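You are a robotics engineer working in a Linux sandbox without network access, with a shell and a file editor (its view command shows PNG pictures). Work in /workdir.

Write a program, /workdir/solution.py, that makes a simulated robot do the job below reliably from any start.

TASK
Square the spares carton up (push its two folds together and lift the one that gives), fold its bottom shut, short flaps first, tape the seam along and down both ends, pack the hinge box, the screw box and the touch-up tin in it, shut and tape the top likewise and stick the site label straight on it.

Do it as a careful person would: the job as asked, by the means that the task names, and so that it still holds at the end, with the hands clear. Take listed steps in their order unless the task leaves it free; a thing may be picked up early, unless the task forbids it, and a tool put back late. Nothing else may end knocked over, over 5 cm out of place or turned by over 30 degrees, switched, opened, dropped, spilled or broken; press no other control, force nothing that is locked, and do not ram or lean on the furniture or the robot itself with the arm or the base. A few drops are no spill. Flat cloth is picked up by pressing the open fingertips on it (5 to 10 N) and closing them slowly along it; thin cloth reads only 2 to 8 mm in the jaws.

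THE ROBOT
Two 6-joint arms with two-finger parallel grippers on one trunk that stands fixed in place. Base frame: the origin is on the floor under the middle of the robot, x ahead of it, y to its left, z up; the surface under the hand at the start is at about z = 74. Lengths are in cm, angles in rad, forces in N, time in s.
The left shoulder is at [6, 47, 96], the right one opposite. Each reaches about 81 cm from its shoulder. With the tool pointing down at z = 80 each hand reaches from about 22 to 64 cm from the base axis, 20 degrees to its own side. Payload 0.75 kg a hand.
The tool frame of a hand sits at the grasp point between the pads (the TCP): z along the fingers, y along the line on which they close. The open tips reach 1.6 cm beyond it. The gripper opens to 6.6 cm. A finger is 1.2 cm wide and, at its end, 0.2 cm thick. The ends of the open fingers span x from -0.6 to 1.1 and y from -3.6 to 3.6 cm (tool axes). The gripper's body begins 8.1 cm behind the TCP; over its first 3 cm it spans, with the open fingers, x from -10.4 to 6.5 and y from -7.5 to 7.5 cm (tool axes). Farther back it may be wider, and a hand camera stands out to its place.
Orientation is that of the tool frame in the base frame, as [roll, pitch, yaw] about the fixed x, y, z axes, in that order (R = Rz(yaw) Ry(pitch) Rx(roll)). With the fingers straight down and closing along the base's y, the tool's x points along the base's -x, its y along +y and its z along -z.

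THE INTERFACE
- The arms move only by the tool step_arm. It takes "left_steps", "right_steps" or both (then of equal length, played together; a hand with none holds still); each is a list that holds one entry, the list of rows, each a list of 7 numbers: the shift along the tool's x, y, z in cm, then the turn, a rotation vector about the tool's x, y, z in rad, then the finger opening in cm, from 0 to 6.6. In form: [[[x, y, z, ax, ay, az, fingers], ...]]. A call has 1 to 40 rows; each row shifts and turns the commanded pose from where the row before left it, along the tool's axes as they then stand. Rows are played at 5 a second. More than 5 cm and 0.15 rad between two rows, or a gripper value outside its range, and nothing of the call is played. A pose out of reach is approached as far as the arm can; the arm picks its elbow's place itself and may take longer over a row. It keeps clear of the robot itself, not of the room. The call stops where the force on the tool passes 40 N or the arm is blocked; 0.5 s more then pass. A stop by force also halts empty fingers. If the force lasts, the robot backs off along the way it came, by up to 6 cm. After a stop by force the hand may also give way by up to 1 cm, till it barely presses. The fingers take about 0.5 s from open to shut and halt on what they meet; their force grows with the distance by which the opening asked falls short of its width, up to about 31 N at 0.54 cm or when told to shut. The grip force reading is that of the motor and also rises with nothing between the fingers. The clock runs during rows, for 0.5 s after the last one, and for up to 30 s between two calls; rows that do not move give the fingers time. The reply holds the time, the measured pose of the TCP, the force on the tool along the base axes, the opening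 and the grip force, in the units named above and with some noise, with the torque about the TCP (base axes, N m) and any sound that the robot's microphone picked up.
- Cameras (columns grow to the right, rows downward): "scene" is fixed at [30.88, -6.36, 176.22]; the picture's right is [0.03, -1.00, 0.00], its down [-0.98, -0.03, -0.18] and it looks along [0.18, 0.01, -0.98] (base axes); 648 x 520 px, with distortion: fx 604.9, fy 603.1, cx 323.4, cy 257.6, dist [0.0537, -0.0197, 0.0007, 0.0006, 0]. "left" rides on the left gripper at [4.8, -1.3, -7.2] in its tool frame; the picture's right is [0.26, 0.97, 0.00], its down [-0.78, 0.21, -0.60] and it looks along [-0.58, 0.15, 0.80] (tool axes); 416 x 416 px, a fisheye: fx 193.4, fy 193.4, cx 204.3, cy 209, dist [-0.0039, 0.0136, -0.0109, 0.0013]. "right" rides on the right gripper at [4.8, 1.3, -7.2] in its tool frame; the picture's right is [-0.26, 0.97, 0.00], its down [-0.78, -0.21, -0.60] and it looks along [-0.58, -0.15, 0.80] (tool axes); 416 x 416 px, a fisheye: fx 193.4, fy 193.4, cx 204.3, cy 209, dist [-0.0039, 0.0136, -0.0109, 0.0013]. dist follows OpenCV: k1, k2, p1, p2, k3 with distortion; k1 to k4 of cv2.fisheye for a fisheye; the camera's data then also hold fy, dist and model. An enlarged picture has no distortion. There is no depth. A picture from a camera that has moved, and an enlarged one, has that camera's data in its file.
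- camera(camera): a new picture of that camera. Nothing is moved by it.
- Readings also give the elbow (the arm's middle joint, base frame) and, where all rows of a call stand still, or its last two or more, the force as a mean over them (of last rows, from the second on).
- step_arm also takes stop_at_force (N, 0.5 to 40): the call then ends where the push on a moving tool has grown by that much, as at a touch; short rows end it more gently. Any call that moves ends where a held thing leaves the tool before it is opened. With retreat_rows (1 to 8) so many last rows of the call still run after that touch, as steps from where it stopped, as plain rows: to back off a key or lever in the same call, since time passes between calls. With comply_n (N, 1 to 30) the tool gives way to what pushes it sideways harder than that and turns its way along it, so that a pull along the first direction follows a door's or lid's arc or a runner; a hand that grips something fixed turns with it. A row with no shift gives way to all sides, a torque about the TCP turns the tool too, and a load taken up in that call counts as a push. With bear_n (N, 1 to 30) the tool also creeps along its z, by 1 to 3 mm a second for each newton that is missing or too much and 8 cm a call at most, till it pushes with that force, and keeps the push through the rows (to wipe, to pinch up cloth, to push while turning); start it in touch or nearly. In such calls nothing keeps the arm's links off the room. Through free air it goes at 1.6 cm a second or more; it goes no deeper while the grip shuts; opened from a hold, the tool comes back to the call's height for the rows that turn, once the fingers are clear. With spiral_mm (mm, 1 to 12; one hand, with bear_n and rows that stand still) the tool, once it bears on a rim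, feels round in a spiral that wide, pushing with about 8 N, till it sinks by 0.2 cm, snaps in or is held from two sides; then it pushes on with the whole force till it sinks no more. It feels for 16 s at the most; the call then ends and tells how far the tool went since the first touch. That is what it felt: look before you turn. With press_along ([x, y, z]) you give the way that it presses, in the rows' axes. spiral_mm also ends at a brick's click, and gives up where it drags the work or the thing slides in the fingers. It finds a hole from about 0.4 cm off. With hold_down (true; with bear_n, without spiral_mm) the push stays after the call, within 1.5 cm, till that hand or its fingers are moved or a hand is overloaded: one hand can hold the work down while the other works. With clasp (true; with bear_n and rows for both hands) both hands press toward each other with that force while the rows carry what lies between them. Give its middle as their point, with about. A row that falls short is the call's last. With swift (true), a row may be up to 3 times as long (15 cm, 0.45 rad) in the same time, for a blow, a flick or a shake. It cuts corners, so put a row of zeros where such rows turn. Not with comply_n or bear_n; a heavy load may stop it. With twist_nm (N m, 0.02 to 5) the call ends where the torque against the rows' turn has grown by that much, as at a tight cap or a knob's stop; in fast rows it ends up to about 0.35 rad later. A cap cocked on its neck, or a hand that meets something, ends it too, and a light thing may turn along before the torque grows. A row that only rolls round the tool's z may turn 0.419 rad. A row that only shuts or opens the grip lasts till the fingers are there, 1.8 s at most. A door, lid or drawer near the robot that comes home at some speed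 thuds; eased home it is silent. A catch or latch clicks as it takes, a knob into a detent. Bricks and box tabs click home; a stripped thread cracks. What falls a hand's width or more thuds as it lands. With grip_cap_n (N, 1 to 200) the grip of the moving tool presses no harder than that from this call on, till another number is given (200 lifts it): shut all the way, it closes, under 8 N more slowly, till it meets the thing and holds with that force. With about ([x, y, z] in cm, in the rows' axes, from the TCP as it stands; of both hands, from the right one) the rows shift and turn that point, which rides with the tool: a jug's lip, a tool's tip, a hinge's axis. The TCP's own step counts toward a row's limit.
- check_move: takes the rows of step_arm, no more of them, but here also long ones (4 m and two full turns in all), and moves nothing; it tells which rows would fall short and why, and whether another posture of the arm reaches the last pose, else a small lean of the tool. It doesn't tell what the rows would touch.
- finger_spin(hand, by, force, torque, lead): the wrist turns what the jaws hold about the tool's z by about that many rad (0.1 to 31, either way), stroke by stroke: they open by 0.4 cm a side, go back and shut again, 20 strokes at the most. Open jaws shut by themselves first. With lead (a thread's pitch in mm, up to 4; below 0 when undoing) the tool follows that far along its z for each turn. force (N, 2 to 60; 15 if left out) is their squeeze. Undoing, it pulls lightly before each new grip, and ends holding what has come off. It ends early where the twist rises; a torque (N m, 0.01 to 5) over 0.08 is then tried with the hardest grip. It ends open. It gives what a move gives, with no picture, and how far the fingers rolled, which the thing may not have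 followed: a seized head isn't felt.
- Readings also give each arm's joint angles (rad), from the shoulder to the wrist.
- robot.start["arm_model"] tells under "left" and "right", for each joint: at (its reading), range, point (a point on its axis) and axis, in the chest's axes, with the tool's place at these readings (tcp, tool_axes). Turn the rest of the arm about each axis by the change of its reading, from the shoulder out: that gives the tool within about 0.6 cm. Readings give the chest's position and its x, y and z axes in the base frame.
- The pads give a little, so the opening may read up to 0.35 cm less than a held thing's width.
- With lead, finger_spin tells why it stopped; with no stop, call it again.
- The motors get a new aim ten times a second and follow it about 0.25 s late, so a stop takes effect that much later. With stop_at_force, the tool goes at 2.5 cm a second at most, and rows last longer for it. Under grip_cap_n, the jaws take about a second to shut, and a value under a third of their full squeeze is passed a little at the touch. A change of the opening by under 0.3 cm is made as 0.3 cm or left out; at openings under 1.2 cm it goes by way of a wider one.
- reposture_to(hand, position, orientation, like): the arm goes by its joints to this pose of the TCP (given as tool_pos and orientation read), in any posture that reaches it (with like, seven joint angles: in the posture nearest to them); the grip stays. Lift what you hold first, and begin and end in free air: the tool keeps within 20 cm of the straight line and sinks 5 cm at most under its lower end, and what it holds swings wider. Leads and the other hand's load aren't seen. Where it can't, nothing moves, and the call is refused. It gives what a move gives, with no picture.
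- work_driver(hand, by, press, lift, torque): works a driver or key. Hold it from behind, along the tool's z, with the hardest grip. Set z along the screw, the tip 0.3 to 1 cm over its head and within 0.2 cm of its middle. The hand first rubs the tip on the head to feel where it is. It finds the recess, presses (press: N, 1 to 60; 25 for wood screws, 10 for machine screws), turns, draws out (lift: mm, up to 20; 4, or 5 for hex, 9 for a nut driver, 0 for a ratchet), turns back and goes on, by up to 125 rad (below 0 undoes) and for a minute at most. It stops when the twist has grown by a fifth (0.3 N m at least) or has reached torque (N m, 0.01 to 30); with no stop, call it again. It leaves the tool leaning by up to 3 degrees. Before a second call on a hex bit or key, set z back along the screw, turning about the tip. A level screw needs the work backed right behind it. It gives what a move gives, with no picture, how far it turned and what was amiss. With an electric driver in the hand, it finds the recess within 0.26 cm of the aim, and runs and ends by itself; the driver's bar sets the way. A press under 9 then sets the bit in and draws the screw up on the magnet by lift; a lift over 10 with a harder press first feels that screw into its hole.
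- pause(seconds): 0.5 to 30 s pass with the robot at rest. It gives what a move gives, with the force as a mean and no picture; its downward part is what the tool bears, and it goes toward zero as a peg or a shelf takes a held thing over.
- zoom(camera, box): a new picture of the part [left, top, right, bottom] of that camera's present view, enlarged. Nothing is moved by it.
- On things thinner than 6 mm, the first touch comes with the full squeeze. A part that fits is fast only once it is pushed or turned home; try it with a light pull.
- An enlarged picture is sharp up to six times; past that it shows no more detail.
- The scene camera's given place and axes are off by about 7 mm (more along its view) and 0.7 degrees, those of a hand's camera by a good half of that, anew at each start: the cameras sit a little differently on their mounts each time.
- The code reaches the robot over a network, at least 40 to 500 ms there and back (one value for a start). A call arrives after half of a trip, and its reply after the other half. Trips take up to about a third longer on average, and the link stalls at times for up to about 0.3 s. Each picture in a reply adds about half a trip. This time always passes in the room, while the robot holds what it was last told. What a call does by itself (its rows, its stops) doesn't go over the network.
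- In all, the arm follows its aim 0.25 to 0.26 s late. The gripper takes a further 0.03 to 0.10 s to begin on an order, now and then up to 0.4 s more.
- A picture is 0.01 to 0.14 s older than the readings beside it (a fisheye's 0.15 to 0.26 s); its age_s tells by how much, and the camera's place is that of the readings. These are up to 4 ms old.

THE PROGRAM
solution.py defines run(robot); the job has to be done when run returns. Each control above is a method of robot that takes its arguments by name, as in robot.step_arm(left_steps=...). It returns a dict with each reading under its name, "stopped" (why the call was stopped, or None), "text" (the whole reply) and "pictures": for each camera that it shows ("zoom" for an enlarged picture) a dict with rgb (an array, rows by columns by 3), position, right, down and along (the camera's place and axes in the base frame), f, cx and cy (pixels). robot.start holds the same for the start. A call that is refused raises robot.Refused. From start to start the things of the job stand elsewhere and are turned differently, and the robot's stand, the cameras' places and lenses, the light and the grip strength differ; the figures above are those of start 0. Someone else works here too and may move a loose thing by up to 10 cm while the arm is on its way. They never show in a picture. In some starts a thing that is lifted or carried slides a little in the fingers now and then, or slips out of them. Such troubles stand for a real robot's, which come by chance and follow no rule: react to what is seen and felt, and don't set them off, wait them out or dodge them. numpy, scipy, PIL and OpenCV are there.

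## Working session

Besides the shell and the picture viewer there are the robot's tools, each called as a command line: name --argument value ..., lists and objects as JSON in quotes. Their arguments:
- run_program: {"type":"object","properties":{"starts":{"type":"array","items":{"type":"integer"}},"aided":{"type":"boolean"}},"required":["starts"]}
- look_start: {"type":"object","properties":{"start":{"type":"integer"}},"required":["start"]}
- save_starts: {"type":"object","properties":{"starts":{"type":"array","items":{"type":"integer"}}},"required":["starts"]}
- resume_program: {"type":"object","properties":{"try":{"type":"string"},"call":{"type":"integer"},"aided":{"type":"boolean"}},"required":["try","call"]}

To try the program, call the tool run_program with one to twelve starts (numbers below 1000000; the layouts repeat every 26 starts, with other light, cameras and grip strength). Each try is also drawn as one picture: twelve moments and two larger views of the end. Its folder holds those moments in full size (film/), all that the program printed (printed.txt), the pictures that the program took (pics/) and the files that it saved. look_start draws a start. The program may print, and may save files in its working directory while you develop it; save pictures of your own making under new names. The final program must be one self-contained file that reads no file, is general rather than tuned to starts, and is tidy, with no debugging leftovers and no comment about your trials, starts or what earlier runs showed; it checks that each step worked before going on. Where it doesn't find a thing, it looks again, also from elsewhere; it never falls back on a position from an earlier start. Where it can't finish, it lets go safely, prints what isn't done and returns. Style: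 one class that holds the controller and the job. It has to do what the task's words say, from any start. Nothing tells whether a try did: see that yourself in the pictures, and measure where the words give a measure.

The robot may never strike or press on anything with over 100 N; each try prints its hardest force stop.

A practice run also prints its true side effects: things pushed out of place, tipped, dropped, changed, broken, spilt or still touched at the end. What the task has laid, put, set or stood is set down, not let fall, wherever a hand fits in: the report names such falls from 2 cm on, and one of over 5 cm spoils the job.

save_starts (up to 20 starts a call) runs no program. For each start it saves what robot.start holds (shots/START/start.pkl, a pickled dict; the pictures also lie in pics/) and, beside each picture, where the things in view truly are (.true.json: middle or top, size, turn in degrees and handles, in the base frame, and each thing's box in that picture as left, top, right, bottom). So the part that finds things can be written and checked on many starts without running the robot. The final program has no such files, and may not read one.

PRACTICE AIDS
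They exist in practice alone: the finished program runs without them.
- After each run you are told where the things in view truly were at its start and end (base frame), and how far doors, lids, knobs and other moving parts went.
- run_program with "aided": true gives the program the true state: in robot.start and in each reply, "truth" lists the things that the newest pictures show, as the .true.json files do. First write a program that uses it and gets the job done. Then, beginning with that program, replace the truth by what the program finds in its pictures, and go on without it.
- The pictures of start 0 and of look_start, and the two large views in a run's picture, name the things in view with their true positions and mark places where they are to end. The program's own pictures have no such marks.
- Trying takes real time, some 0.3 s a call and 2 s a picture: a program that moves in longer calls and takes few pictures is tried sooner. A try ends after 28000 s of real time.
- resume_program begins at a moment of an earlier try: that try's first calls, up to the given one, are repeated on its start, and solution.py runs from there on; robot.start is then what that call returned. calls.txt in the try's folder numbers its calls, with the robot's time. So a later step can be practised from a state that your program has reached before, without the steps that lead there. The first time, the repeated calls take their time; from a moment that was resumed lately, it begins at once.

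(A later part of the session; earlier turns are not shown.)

View /tmp/a.png

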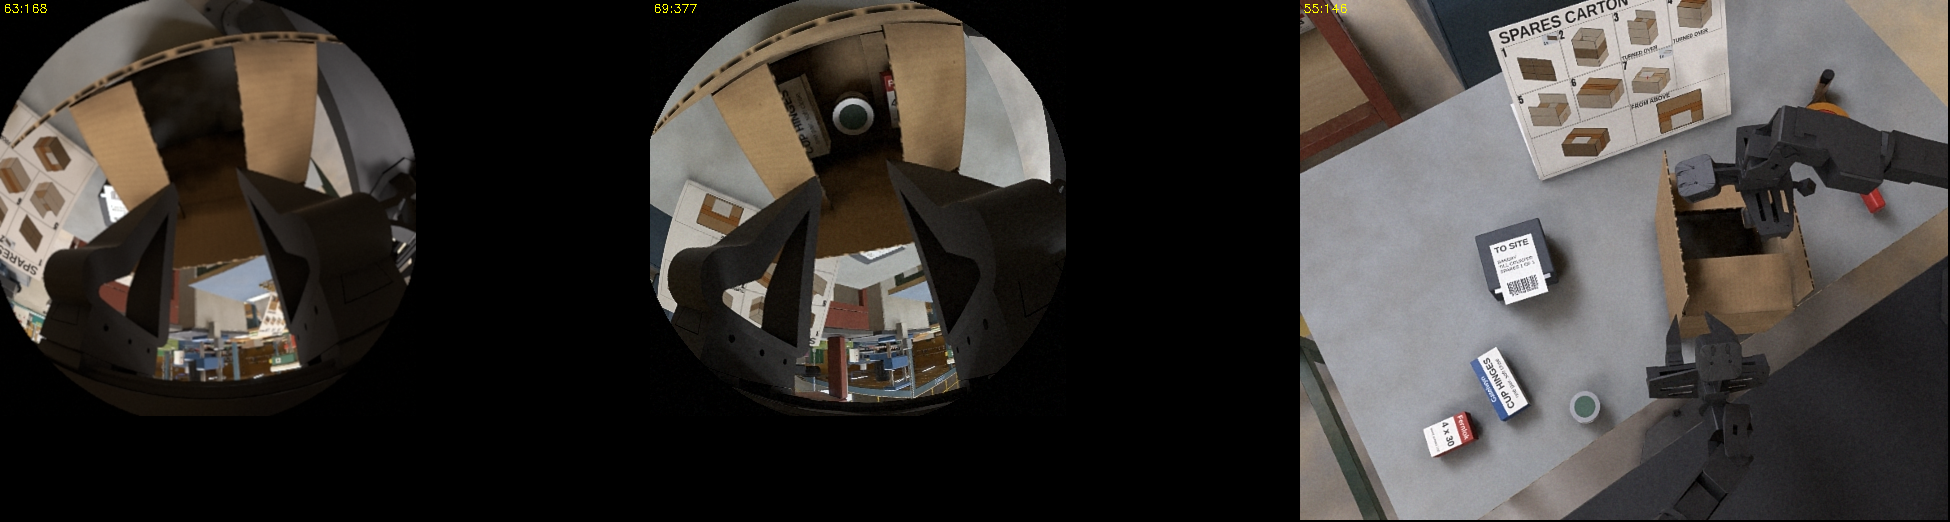

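```bash
cd /workdir; ls; wc src/*.py
```

```text
c.sh
dev
dm.py
last.sh
layouts.pkl
mont.py
pics
runs
shots
solution.py
src
start0
sum.sh
tl.sh
   239   1141   7628 src/10_geom.py
   116    888   5990 src/20_shapes.py
   455   3538  27150 src/25_scripts.py
   181   1345   9688 src/30_vision.py
   240   1516  12804 src/40_motion.py
   121    837   7260 src/45_planning.py
   134   1066   8896 src/50_seeing.py
   146    932   8310 src/55_finding.py
   381   1993  20470 src/60_job.py
     4      3     43 src/90_run.py
   210   1319  11963 src/dev_overlay.py
    37    153   2144 src/dry.py
     7     34    414 src/ed.py
    20     82   1372 src/ev.py
    44    154   2568 src/fake.py
     6     28    389 src/mk.py
    34    137   1938 src/pl.py
    42    186   2747 src/vz.py
    52    366   2918 src/x_collect.py
    20    183   1460 src/x_crease.py
    17     73    633 src/x_flip.py
    18     57    511 src/x_job.py
    16     53    716 src/x_label.py
    21     97   1033 src/x_lever.py
    24    202   1387 src/x_tape.py
  2585  16383 140432 total
```

```bash
cd /workdir/src; cat 10_geom.py 20_shapes.py
```

```text
"""Makes up, packs, tapes and labels the spares carton with two arms.

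Lengths are in cm, forces in N; joint angles are in rad, all other angles in degrees.
"""
import contextlib
import functools
import itertools
import math
import re

import cv2
import numpy as np
from scipy.optimize import least_squares
from scipy.spatial.transform import Rotation

# ---------------------------------------------------------------- poses

X, Y, Z = np.eye(3)
TABLE = 74.0


def sin(angle):
    return math.sin(math.radians(angle))


def cos(angle):
    return math.cos(math.radians(angle))


def wrap(angle, period=360):
    return (angle + period / 2) % period - period / 2


def norm(v):
    return np.linalg.norm(v, axis=-1)


def unit(v):
    return np.asarray(v, float) / norm(v)


def Rx(angle):
    c, s = cos(angle), sin(angle)
    return np.array([[1.0, 0, 0], [0, c, -s], [0, s, c]])


def Ry(angle):
    c, s = cos(angle), sin(angle)
    return np.array([[c, 0, s], [0, 1.0, 0], [-s, 0, c]])


def Rz(angle):
    c, s = cos(angle), sin(angle)
    return np.array([[c, -s, 0], [s, c, 0], [0, 0, 1.0]])


def rotvec(R):
    return Rotation.from_matrix(R).as_rotvec()


def rotation(vector):
    return cv2.Rodrigues(np.asarray(vector, float))[0]


def axes(z, x):
    """The rotation with this z axis whose x axis is nearest to x."""
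    z = unit(z)
    y = unit(np.cross(z, x))
    return np.column_stack([np.cross(y, z), y, z])


def pose(position=(0, 0, 0), R=np.eye(3)):
    T = np.eye(4)
    T[:3, :3], T[:3, 3] = R, position
    return T


def offset(error):
    """The small move that a shift and a rotation vector make."""
    return pose(error[:3], rotation(error[3:]))


def placed(spot, z=TABLE):
    """The frame of a spot (x, y, yaw) at a height."""
    return pose([spot[0], spot[1], z], Rz(spot[2]))


def change(spot, other):
    """How far two spots differ, a turn of five degrees counting as a centimetre."""
    return norm([spot[0] - other[0], spot[1] - other[1], wrap(spot[2] - other[2]) / 5])


def inv(T):
    return pose(-T[:3, :3].T @ T[:3, 3], T[:3, :3].T)


def app(T, points):
    return np.asarray(points, float) @ T[:3, :3].T + T[:3, 3]


def shifted(T, step):
    return pose(T[:3, 3] + step, T[:3, :3])


def back(T, distance):
    return shifted(T, -distance * T[:3, 2])


def blend(A, B, t):
    R = A[:3, :3] @ rotation(rotvec(A[:3, :3].T @ B[:3, :3]) * t)
    return pose(A[:3, 3] + t * (B[:3, 3] - A[:3, 3]), R)


def apart(A, B):
    """Distance and turn (rad) between two poses."""
    turn = math.acos(min(1, max(-1, ((A[:3, :3] * B[:3, :3]).sum() - 1) / 2)))
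    return float(norm(B[:3, 3] - A[:3, 3])), turn


def tip_at(point, R, tip=(0, 0, 1.6)):
    """The tool pose that brings a point of the hand, the fingertips by default, to this place."""
    return pose(np.asarray(point, float) - R @ np.array(tip, float), R)


DOWN = axes(-Z, -X)

# ---------------------------------------------------------------- the arms

HANDS = ('left', 'right')
SIDE = {'left': 1, 'right': -1}
OTHER = {'left': 'right', 'right': 'left'}
UPPER_ARM, FOREARM, HAND, CRANK = 30.59, 30.0, 20.0, 0.1974
LIMITS = np.array([[-3.05, 3.05], [-1.815, 1.2217], [0.035, 3.106], [-3.054, 3.054], [-1.8326, 2.199], [-3.054, 3.054]])
STIFFNESS = np.array([72.0, 320.0, 260.0, 75.0, 100.0, 12.0])  # N m per rad
TRAIL_UP = np.array([3, 8, 7, 5, 5, 6]) / 1000  # how far friction holds each joint back
TRAIL_DOWN = np.array([3, 6, 10, 5, 5, 6]) / 1000
SWEEP = np.array([50, 45, 35, 15, 20, 8.0])  # how far each joint moves the hand, per rad


def shoulder(hand):
    return np.array([6.0, 47.0 * SIDE[hand], 96.0])


def footing(hand, error):
    """What an arm's being set a little off on its stand does to its poses."""
    return pose(shoulder(hand)) @ offset(error[6:12]) @ pose(-shoulder(hand))


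def links(hand, q):
    """Tool pose, elbow and wrist at these joint angles."""
    a = np.degrees(q)
    R = Rz(-SIDE[hand] * a[0])
    elbow = shoulder(hand) + R @ Ry(a[1] + math.degrees(CRANK))[:, 2] * UPPER_ARM
    R = R @ Ry(a[1] + a[2])
    wrist = elbow + R[:, 2] * FOREARM
    R = R @ Rz(-SIDE[hand] * a[3]) @ Ry(a[4]) @ Rz(-SIDE[hand] * a[5])
    return pose(wrist + R[:, 2] * HAND, R), elbow, wrist


def fk(hand, q):
    return links(hand, q)[0]


def ik(hand, T, flipped=False):
    """Joint angles with the wrist bent down or flipped over, and the reach that the arm has to spare."""
    m, s = -SIDE[hand], -1 if flipped else 1
    w = T[:3, 3] - T[:3, 2] * HAND - shoulder(hand)
    spare = UPPER_ARM + FOREARM - math.sqrt(w @ w)
    d = min(max(UPPER_ARM + FOREARM - spare, 1), UPPER_ARM + FOREARM - 1e-6)
    head, lean = math.atan2(w[1], w[0]), math.atan2(math.hypot(w[0], w[1]), w[2])
    upper = lean - math.acos((UPPER_ARM ** 2 + d * d - FOREARM ** 2) / (2 * UPPER_ARM * d)) - CRANK
    fore = lean + math.acos((FOREARM ** 2 + d * d - UPPER_ARM ** 2) / (2 * FOREARM * d))
    W = (Rz(math.degrees(head)) @ Ry(math.degrees(fore))).T @ T[:3, :3]
    return np.array([m * head, upper, fore - upper, m * math.atan2(s * W[1, 2], s * W[0, 2]),
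                     s * math.acos(max(-1, min(1, W[2, 2]))), m * math.atan2(s * W[2, 1], -s * W[2, 0])]), spare


def ik_near(hand, T, near):
    q, spare = ik(hand, T, near[4] < 0)
    return near + wrap(q - near, 2 * math.pi), spare


def give(hand, q, force, point):
    """How far the joints yield when this point of the hand exerts this force (both in tool axes)."""
    if not force.any():
        return np.zeros(6)
    T = fk(hand, q)
    lever = np.array([app(fk(hand, q + d), point) - app(T, point) for d in np.eye(6) * 1e-4]) * 100
    return lever @ (T[:3, :3] @ force) / STIFFNESS


def strength(hand, q, weight):
    """How much farther out the shoulder could still lift the arm with this weight."""
    T, _, wrist = links(hand, q)
    return 67.5 - 2.7 * weight - (0.63, 0.37) @ norm((np.array([wrist, T[:3, 3]]) - shoulder(hand))[:, :2])


def finger_balls(jaw):
    """The fingers as balls (x, y, z, radius) in the tool frame."""
    finger = np.array([(0.2, 0.1, 1.1, 0.6), (0.1, 0.3, 0.2, 0.85), (-0.2, 0.5, -1.0, 1.25), (-0.6, 0.8, -2.7, 1.7), (-1.1, 1.3, -5.4, 2.6)])
    finger[:, 1] += jaw / 2
    return np.vstack([finger, finger * [1, -1, 1, 1]])


def hand_balls(hand, jaw):
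    eye = -1.3 * SIDE[hand]
    rail = [(0, y, -9.5, 1.7) for y in (-5.8, -3, 0, 3, 5.8)]
    body = [(-7.4, 0, -11.9, 3.7), (-4, 0, -12.5, 2.2), (4.8, eye, -8.2, 1.8), (3.2, eye, -10.5, 2.0), (0, 0, -13, 3.7), (0, 0, -17, 3.7)]
    return np.vstack([finger_balls(jaw), rail, body])


def carried(T, balls):
    return np.column_stack([app(T, balls[:, :3]), balls[:, 3]])


def block(T, size):
    """An obstacle, which is a list of boxes: one of this size about the frame T."""
    return [(inv(T), np.asarray(size, float) / 2)]


def gaps(balls, obstacle):
    d = np.array([np.abs(app(T, balls[:, :3])) - half for T, half in obstacle])
    return (norm(np.maximum(d, 0)) + np.minimum(d.max(axis=2), 0)).min(axis=0) - balls[:, 3]


def gap(balls, obstacle):
    return float(gaps(balls, obstacle).min())


def gap_between(a, b):
    return float((norm(a[:, None, :3] - b[None, :, :3]) - a[:, None, 3] - b[None, :, 3]).min())


STAND = {'table': block(pose([60, 0, 64]), [200, 200, 20]), 'plate': block(pose([0, 0, 80.75]), [39, 140, 6.5]),
         'mast': block(pose([-14, 0, 110]), [12, 16, 120])}
FIXED = ('plate', 'label', 'leaflet', 'gun')  # what the work has to keep clear of
NO_LOAD = {'balls': np.zeros((0, 4)), 'point': np.array([0, 0, 1.6]), 'weight': 0.0, 'middle': np.zeros(3), 'dip': 1.1}
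REST = np.array([0.2, -0.45, 1.85, 0.0, 1.55, 0.0])

# ---------------------------------------------------------------- the things

GOODS = {'hinge box': (11.5, 5.2, 3.6), 'screw box': (7.2, 4.8, 3.8), 'tin': (5.1, 5.1, 4.0)}
RIM = {'inverted': 92.8, 'upright': 84.4}  # height of the upper long flaps' creases
LABEL_HEIGHT = 81.5
HANDLE = np.array([-3.45, -1.75, 2.3])  # where the gun is held


def part(colour, middle, size, rounded=False):
    return colour, pose(middle), np.array(size) / 2, rounded


def moved(T, parts):
    return [(colour, T @ frame, half, rounded) for colour, frame, half, rounded in parts]


def wall(rim, i, corner=90):
    """A wall's frame at the rim: x along it, y inward, z up. In the rim's frame, x along the seam, the walls stand at +x, -x, +y, -y."""
    across = cos(corner) * X + sin(corner) * Y
    middle, along = [(12 * X, across), (-12 * X, -across), (8.5 * across, -X), (-8.5 * across, X)][i]
    inward = np.array([-along[1], along[0], 0])
    return rim @ pose(middle - 0.2 * inward, np.column_stack([along, inward, Z]))


def flap(rim, i, angle, corner=90):
    """The frame of a wall's upper flap, z from the crease to the tip; it is shut at 90."""
    return wall(rim, i, corner) @ pose(-0.4 * Z * (i < 2), Rx(-angle))


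def tube(corner, upper=(0, 0, 0, 0), lower=0):
    parts = []
    for i in range(4):
        length, crease = (17, 4.7) if i < 2 else (24, 5.1)
        middle = wall(pose(-5.1 * Z), i, corner)
        parts += moved(middle, [part('card', (0, 0, 0), (length, 0.4, 2 * crease))])
        for end, angle in ((1, upper[i]), (-1, lower)):
            splayed = i > 1 and angle == 0 and min(upper) > 89
            parts += moved(middle @ pose(end * crease * Z, Rx(-end * angle)),
                           [part('any' if splayed else 'card', (0, 0, 4.3 * end), (length - 0.6, 0.4, 8.6))])
    return parts


def hull(rim, top, bottom, corner=90):
    """Points all over the carton's walls between two heights from the rim."""
    sheet = np.array([(a, 0, z) for a in np.linspace(-1, 1, 6) for z in np.linspace(bottom, top, 6)])
    return np.vstack([app(wall(rim, i, corner), sheet * [8.7 if i < 2 else 12.2, 1, 1]) for i in range(4)])


def footprint(spot):
    """The part of the standing carton that has to be over the table."""
    return app(placed(spot), [(x, y, 0) for x in (-7.5, 7.5) for y in (-4.5, 4.5)])


def lying(spot):
    """The bottom's rim as the carton lies on a long wall; the spot is that wall's, yaw along the tube, then the corner angle."""
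    return placed(spot) @ pose([-5.1, -8.5 * cos(spot[3]), 0.4 + 8.5 * sin(spot[3])], np.column_stack([Y, -Z, -X]))


def slipped(slip):
    """The gun's frame after it has slid along and across its handle and swung between the pads."""
    return pose(HANDLE + [slip[0], 0, slip[1]], Ry(slip[2])) @ pose(-HANDLE)


def printed(colour, size, band):
    """A box with a coloured band (middle, size) on its white lid."""
    return [part('any', (0, 0, size[2] / 2), size), part('white', (0, 0, size[2]), (*size[:2], 0.02)),
            part(colour, (*band[0], size[2]), (*band[1], 0.04))]


SHAPES = {
    'flat': [part('face', (0, -17, 1.35), (10.1, 24, 0.02)), part('face', (0, -16.85, 1.35), (27.3, 23.7, 0.02))]
    + moved(pose([0, -5, 1.35], Rx(-2)), [part('face', (0, 8.5, 0), (9.4, 17, 0.02)), part('face', (0, 8.3, 0), (26.55, 16.6, 0.02))]),
    'hinge box': printed('blue', GOODS['hinge box'], ((0, 1.89), (11.45, 1.42))),
    'screw box': printed('red', GOODS['screw box'], ((2.59, 0), (2.03, 4.8))),
    'tin': [part('green', (0, 0, 4), (3.53, 3.53, 0.02), True)],
    'gun': [part('red', (3.65, 0.9, 5.5), (7.56, 7.56, 0.02), True), part('orange', (3.65, 0.9, 5.3), (11, 11, 0.02), True),
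            part('red', (-8.7, -1.75, 2.8), (12.9, 2.05, 3.2))],
    'leaflet': [part('paper', (1, 0, 0.3), (2, 42, 0.02)), part('any', (7, 0, 0.3), (10, 50, 0.02))],
    'label': [part('pale', (0, 0, 7.5), (11.5, 7.7, 0.02)), part('dark', (2.6, 0, 3.7), (11.8, 12, 7.4))],
    'hanging label': moved(pose((RIM['upright'] - TABLE + 7.8) * Z, Ry(35)), [part('plain', (5.7, 0, 0), (11.4, 7.6, 0.02))]),
    'stuck label': [part('plain', (5.7, 0, RIM['upright'] - TABLE), (11.4, 7.6, 0.02))],
}
BULK = {'gun': [((-8.5, -1.75, 2.4), (13.6, 2.4, 4.8)), ((11, -3.5, 2.9), (9, 6, 5.8)),
                *(((3.65, 0.9, 2.9), (*size, 5.8)) for size in ((11, 5), (8.6, 8.6), (5, 11)))],
        'leaflet': [((3 + 5 * i, 0, 3.5 + 3.3 * i), (6, 42, 7 + 6.6 * i)) for i in range(4)],
        'label': [((2.6, 0, 0), (11.8, 12, 15)), ((0, 0, 0), (11.5, 7.7, 15))], 'tin': [((0, 0, 2), (4.8, 4.8, 4))]}


def shape(name, spot):
    """A thing's parts: colour, frame, half sizes and whether it is a disc."""
    if name == 'lying':
        return moved(lying(spot), tube(spot[3]))
    if name == 'slip':
        return moved(slipped(spot), SHAPES['gun'])
    if name in RIM:
        return moved(placed(spot, RIM[name]), tube(spot[3], spot[4:], 90 * (name == 'upright')))
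    return moved(placed(spot), SHAPES[name])


def bulk(name, spot):
    """The room that a thing takes up, as an obstacle."""
    frame = placed(spot)
    if name in BULK:
        return [box for middle, size in BULK[name] for box in block(frame @ pose(middle), size)]
    signs = np.array(list(itertools.product((-1, 1), repeat=3)))
    corners = np.vstack([app(inv(frame) @ p[1], signs * p[2]) for p in shape(name, spot)])
    low, high = corners.min(axis=0) * [1, 1, 0], corners.max(axis=0)
    return block(frame @ pose((low + high) / 2), high - low)


CARTON = ('flat', 'lying', 'inverted', 'upright')
SEARCH = {'flat': ((44, -13, 0), 22), 'label': ((57, 14, 0), 22), 'leaflet': ((68, -20, 0), 18), 'gun': ((49, -55, 0), 20),
          **dict.fromkeys(GOODS, ((44, 18, 0), 30))}  # the part of the bench in which each thing is first looked for
TURNS = {'flat': range(-48, 49, 4), 'label': range(-60, 61, 6), 'leaflet': range(-20, 21, 2), 'gun': range(-54, 61, 6),
         'hinge box': range(0, 360, 10), 'screw box': range(0, 360, 12), 'tin': [0]}
```

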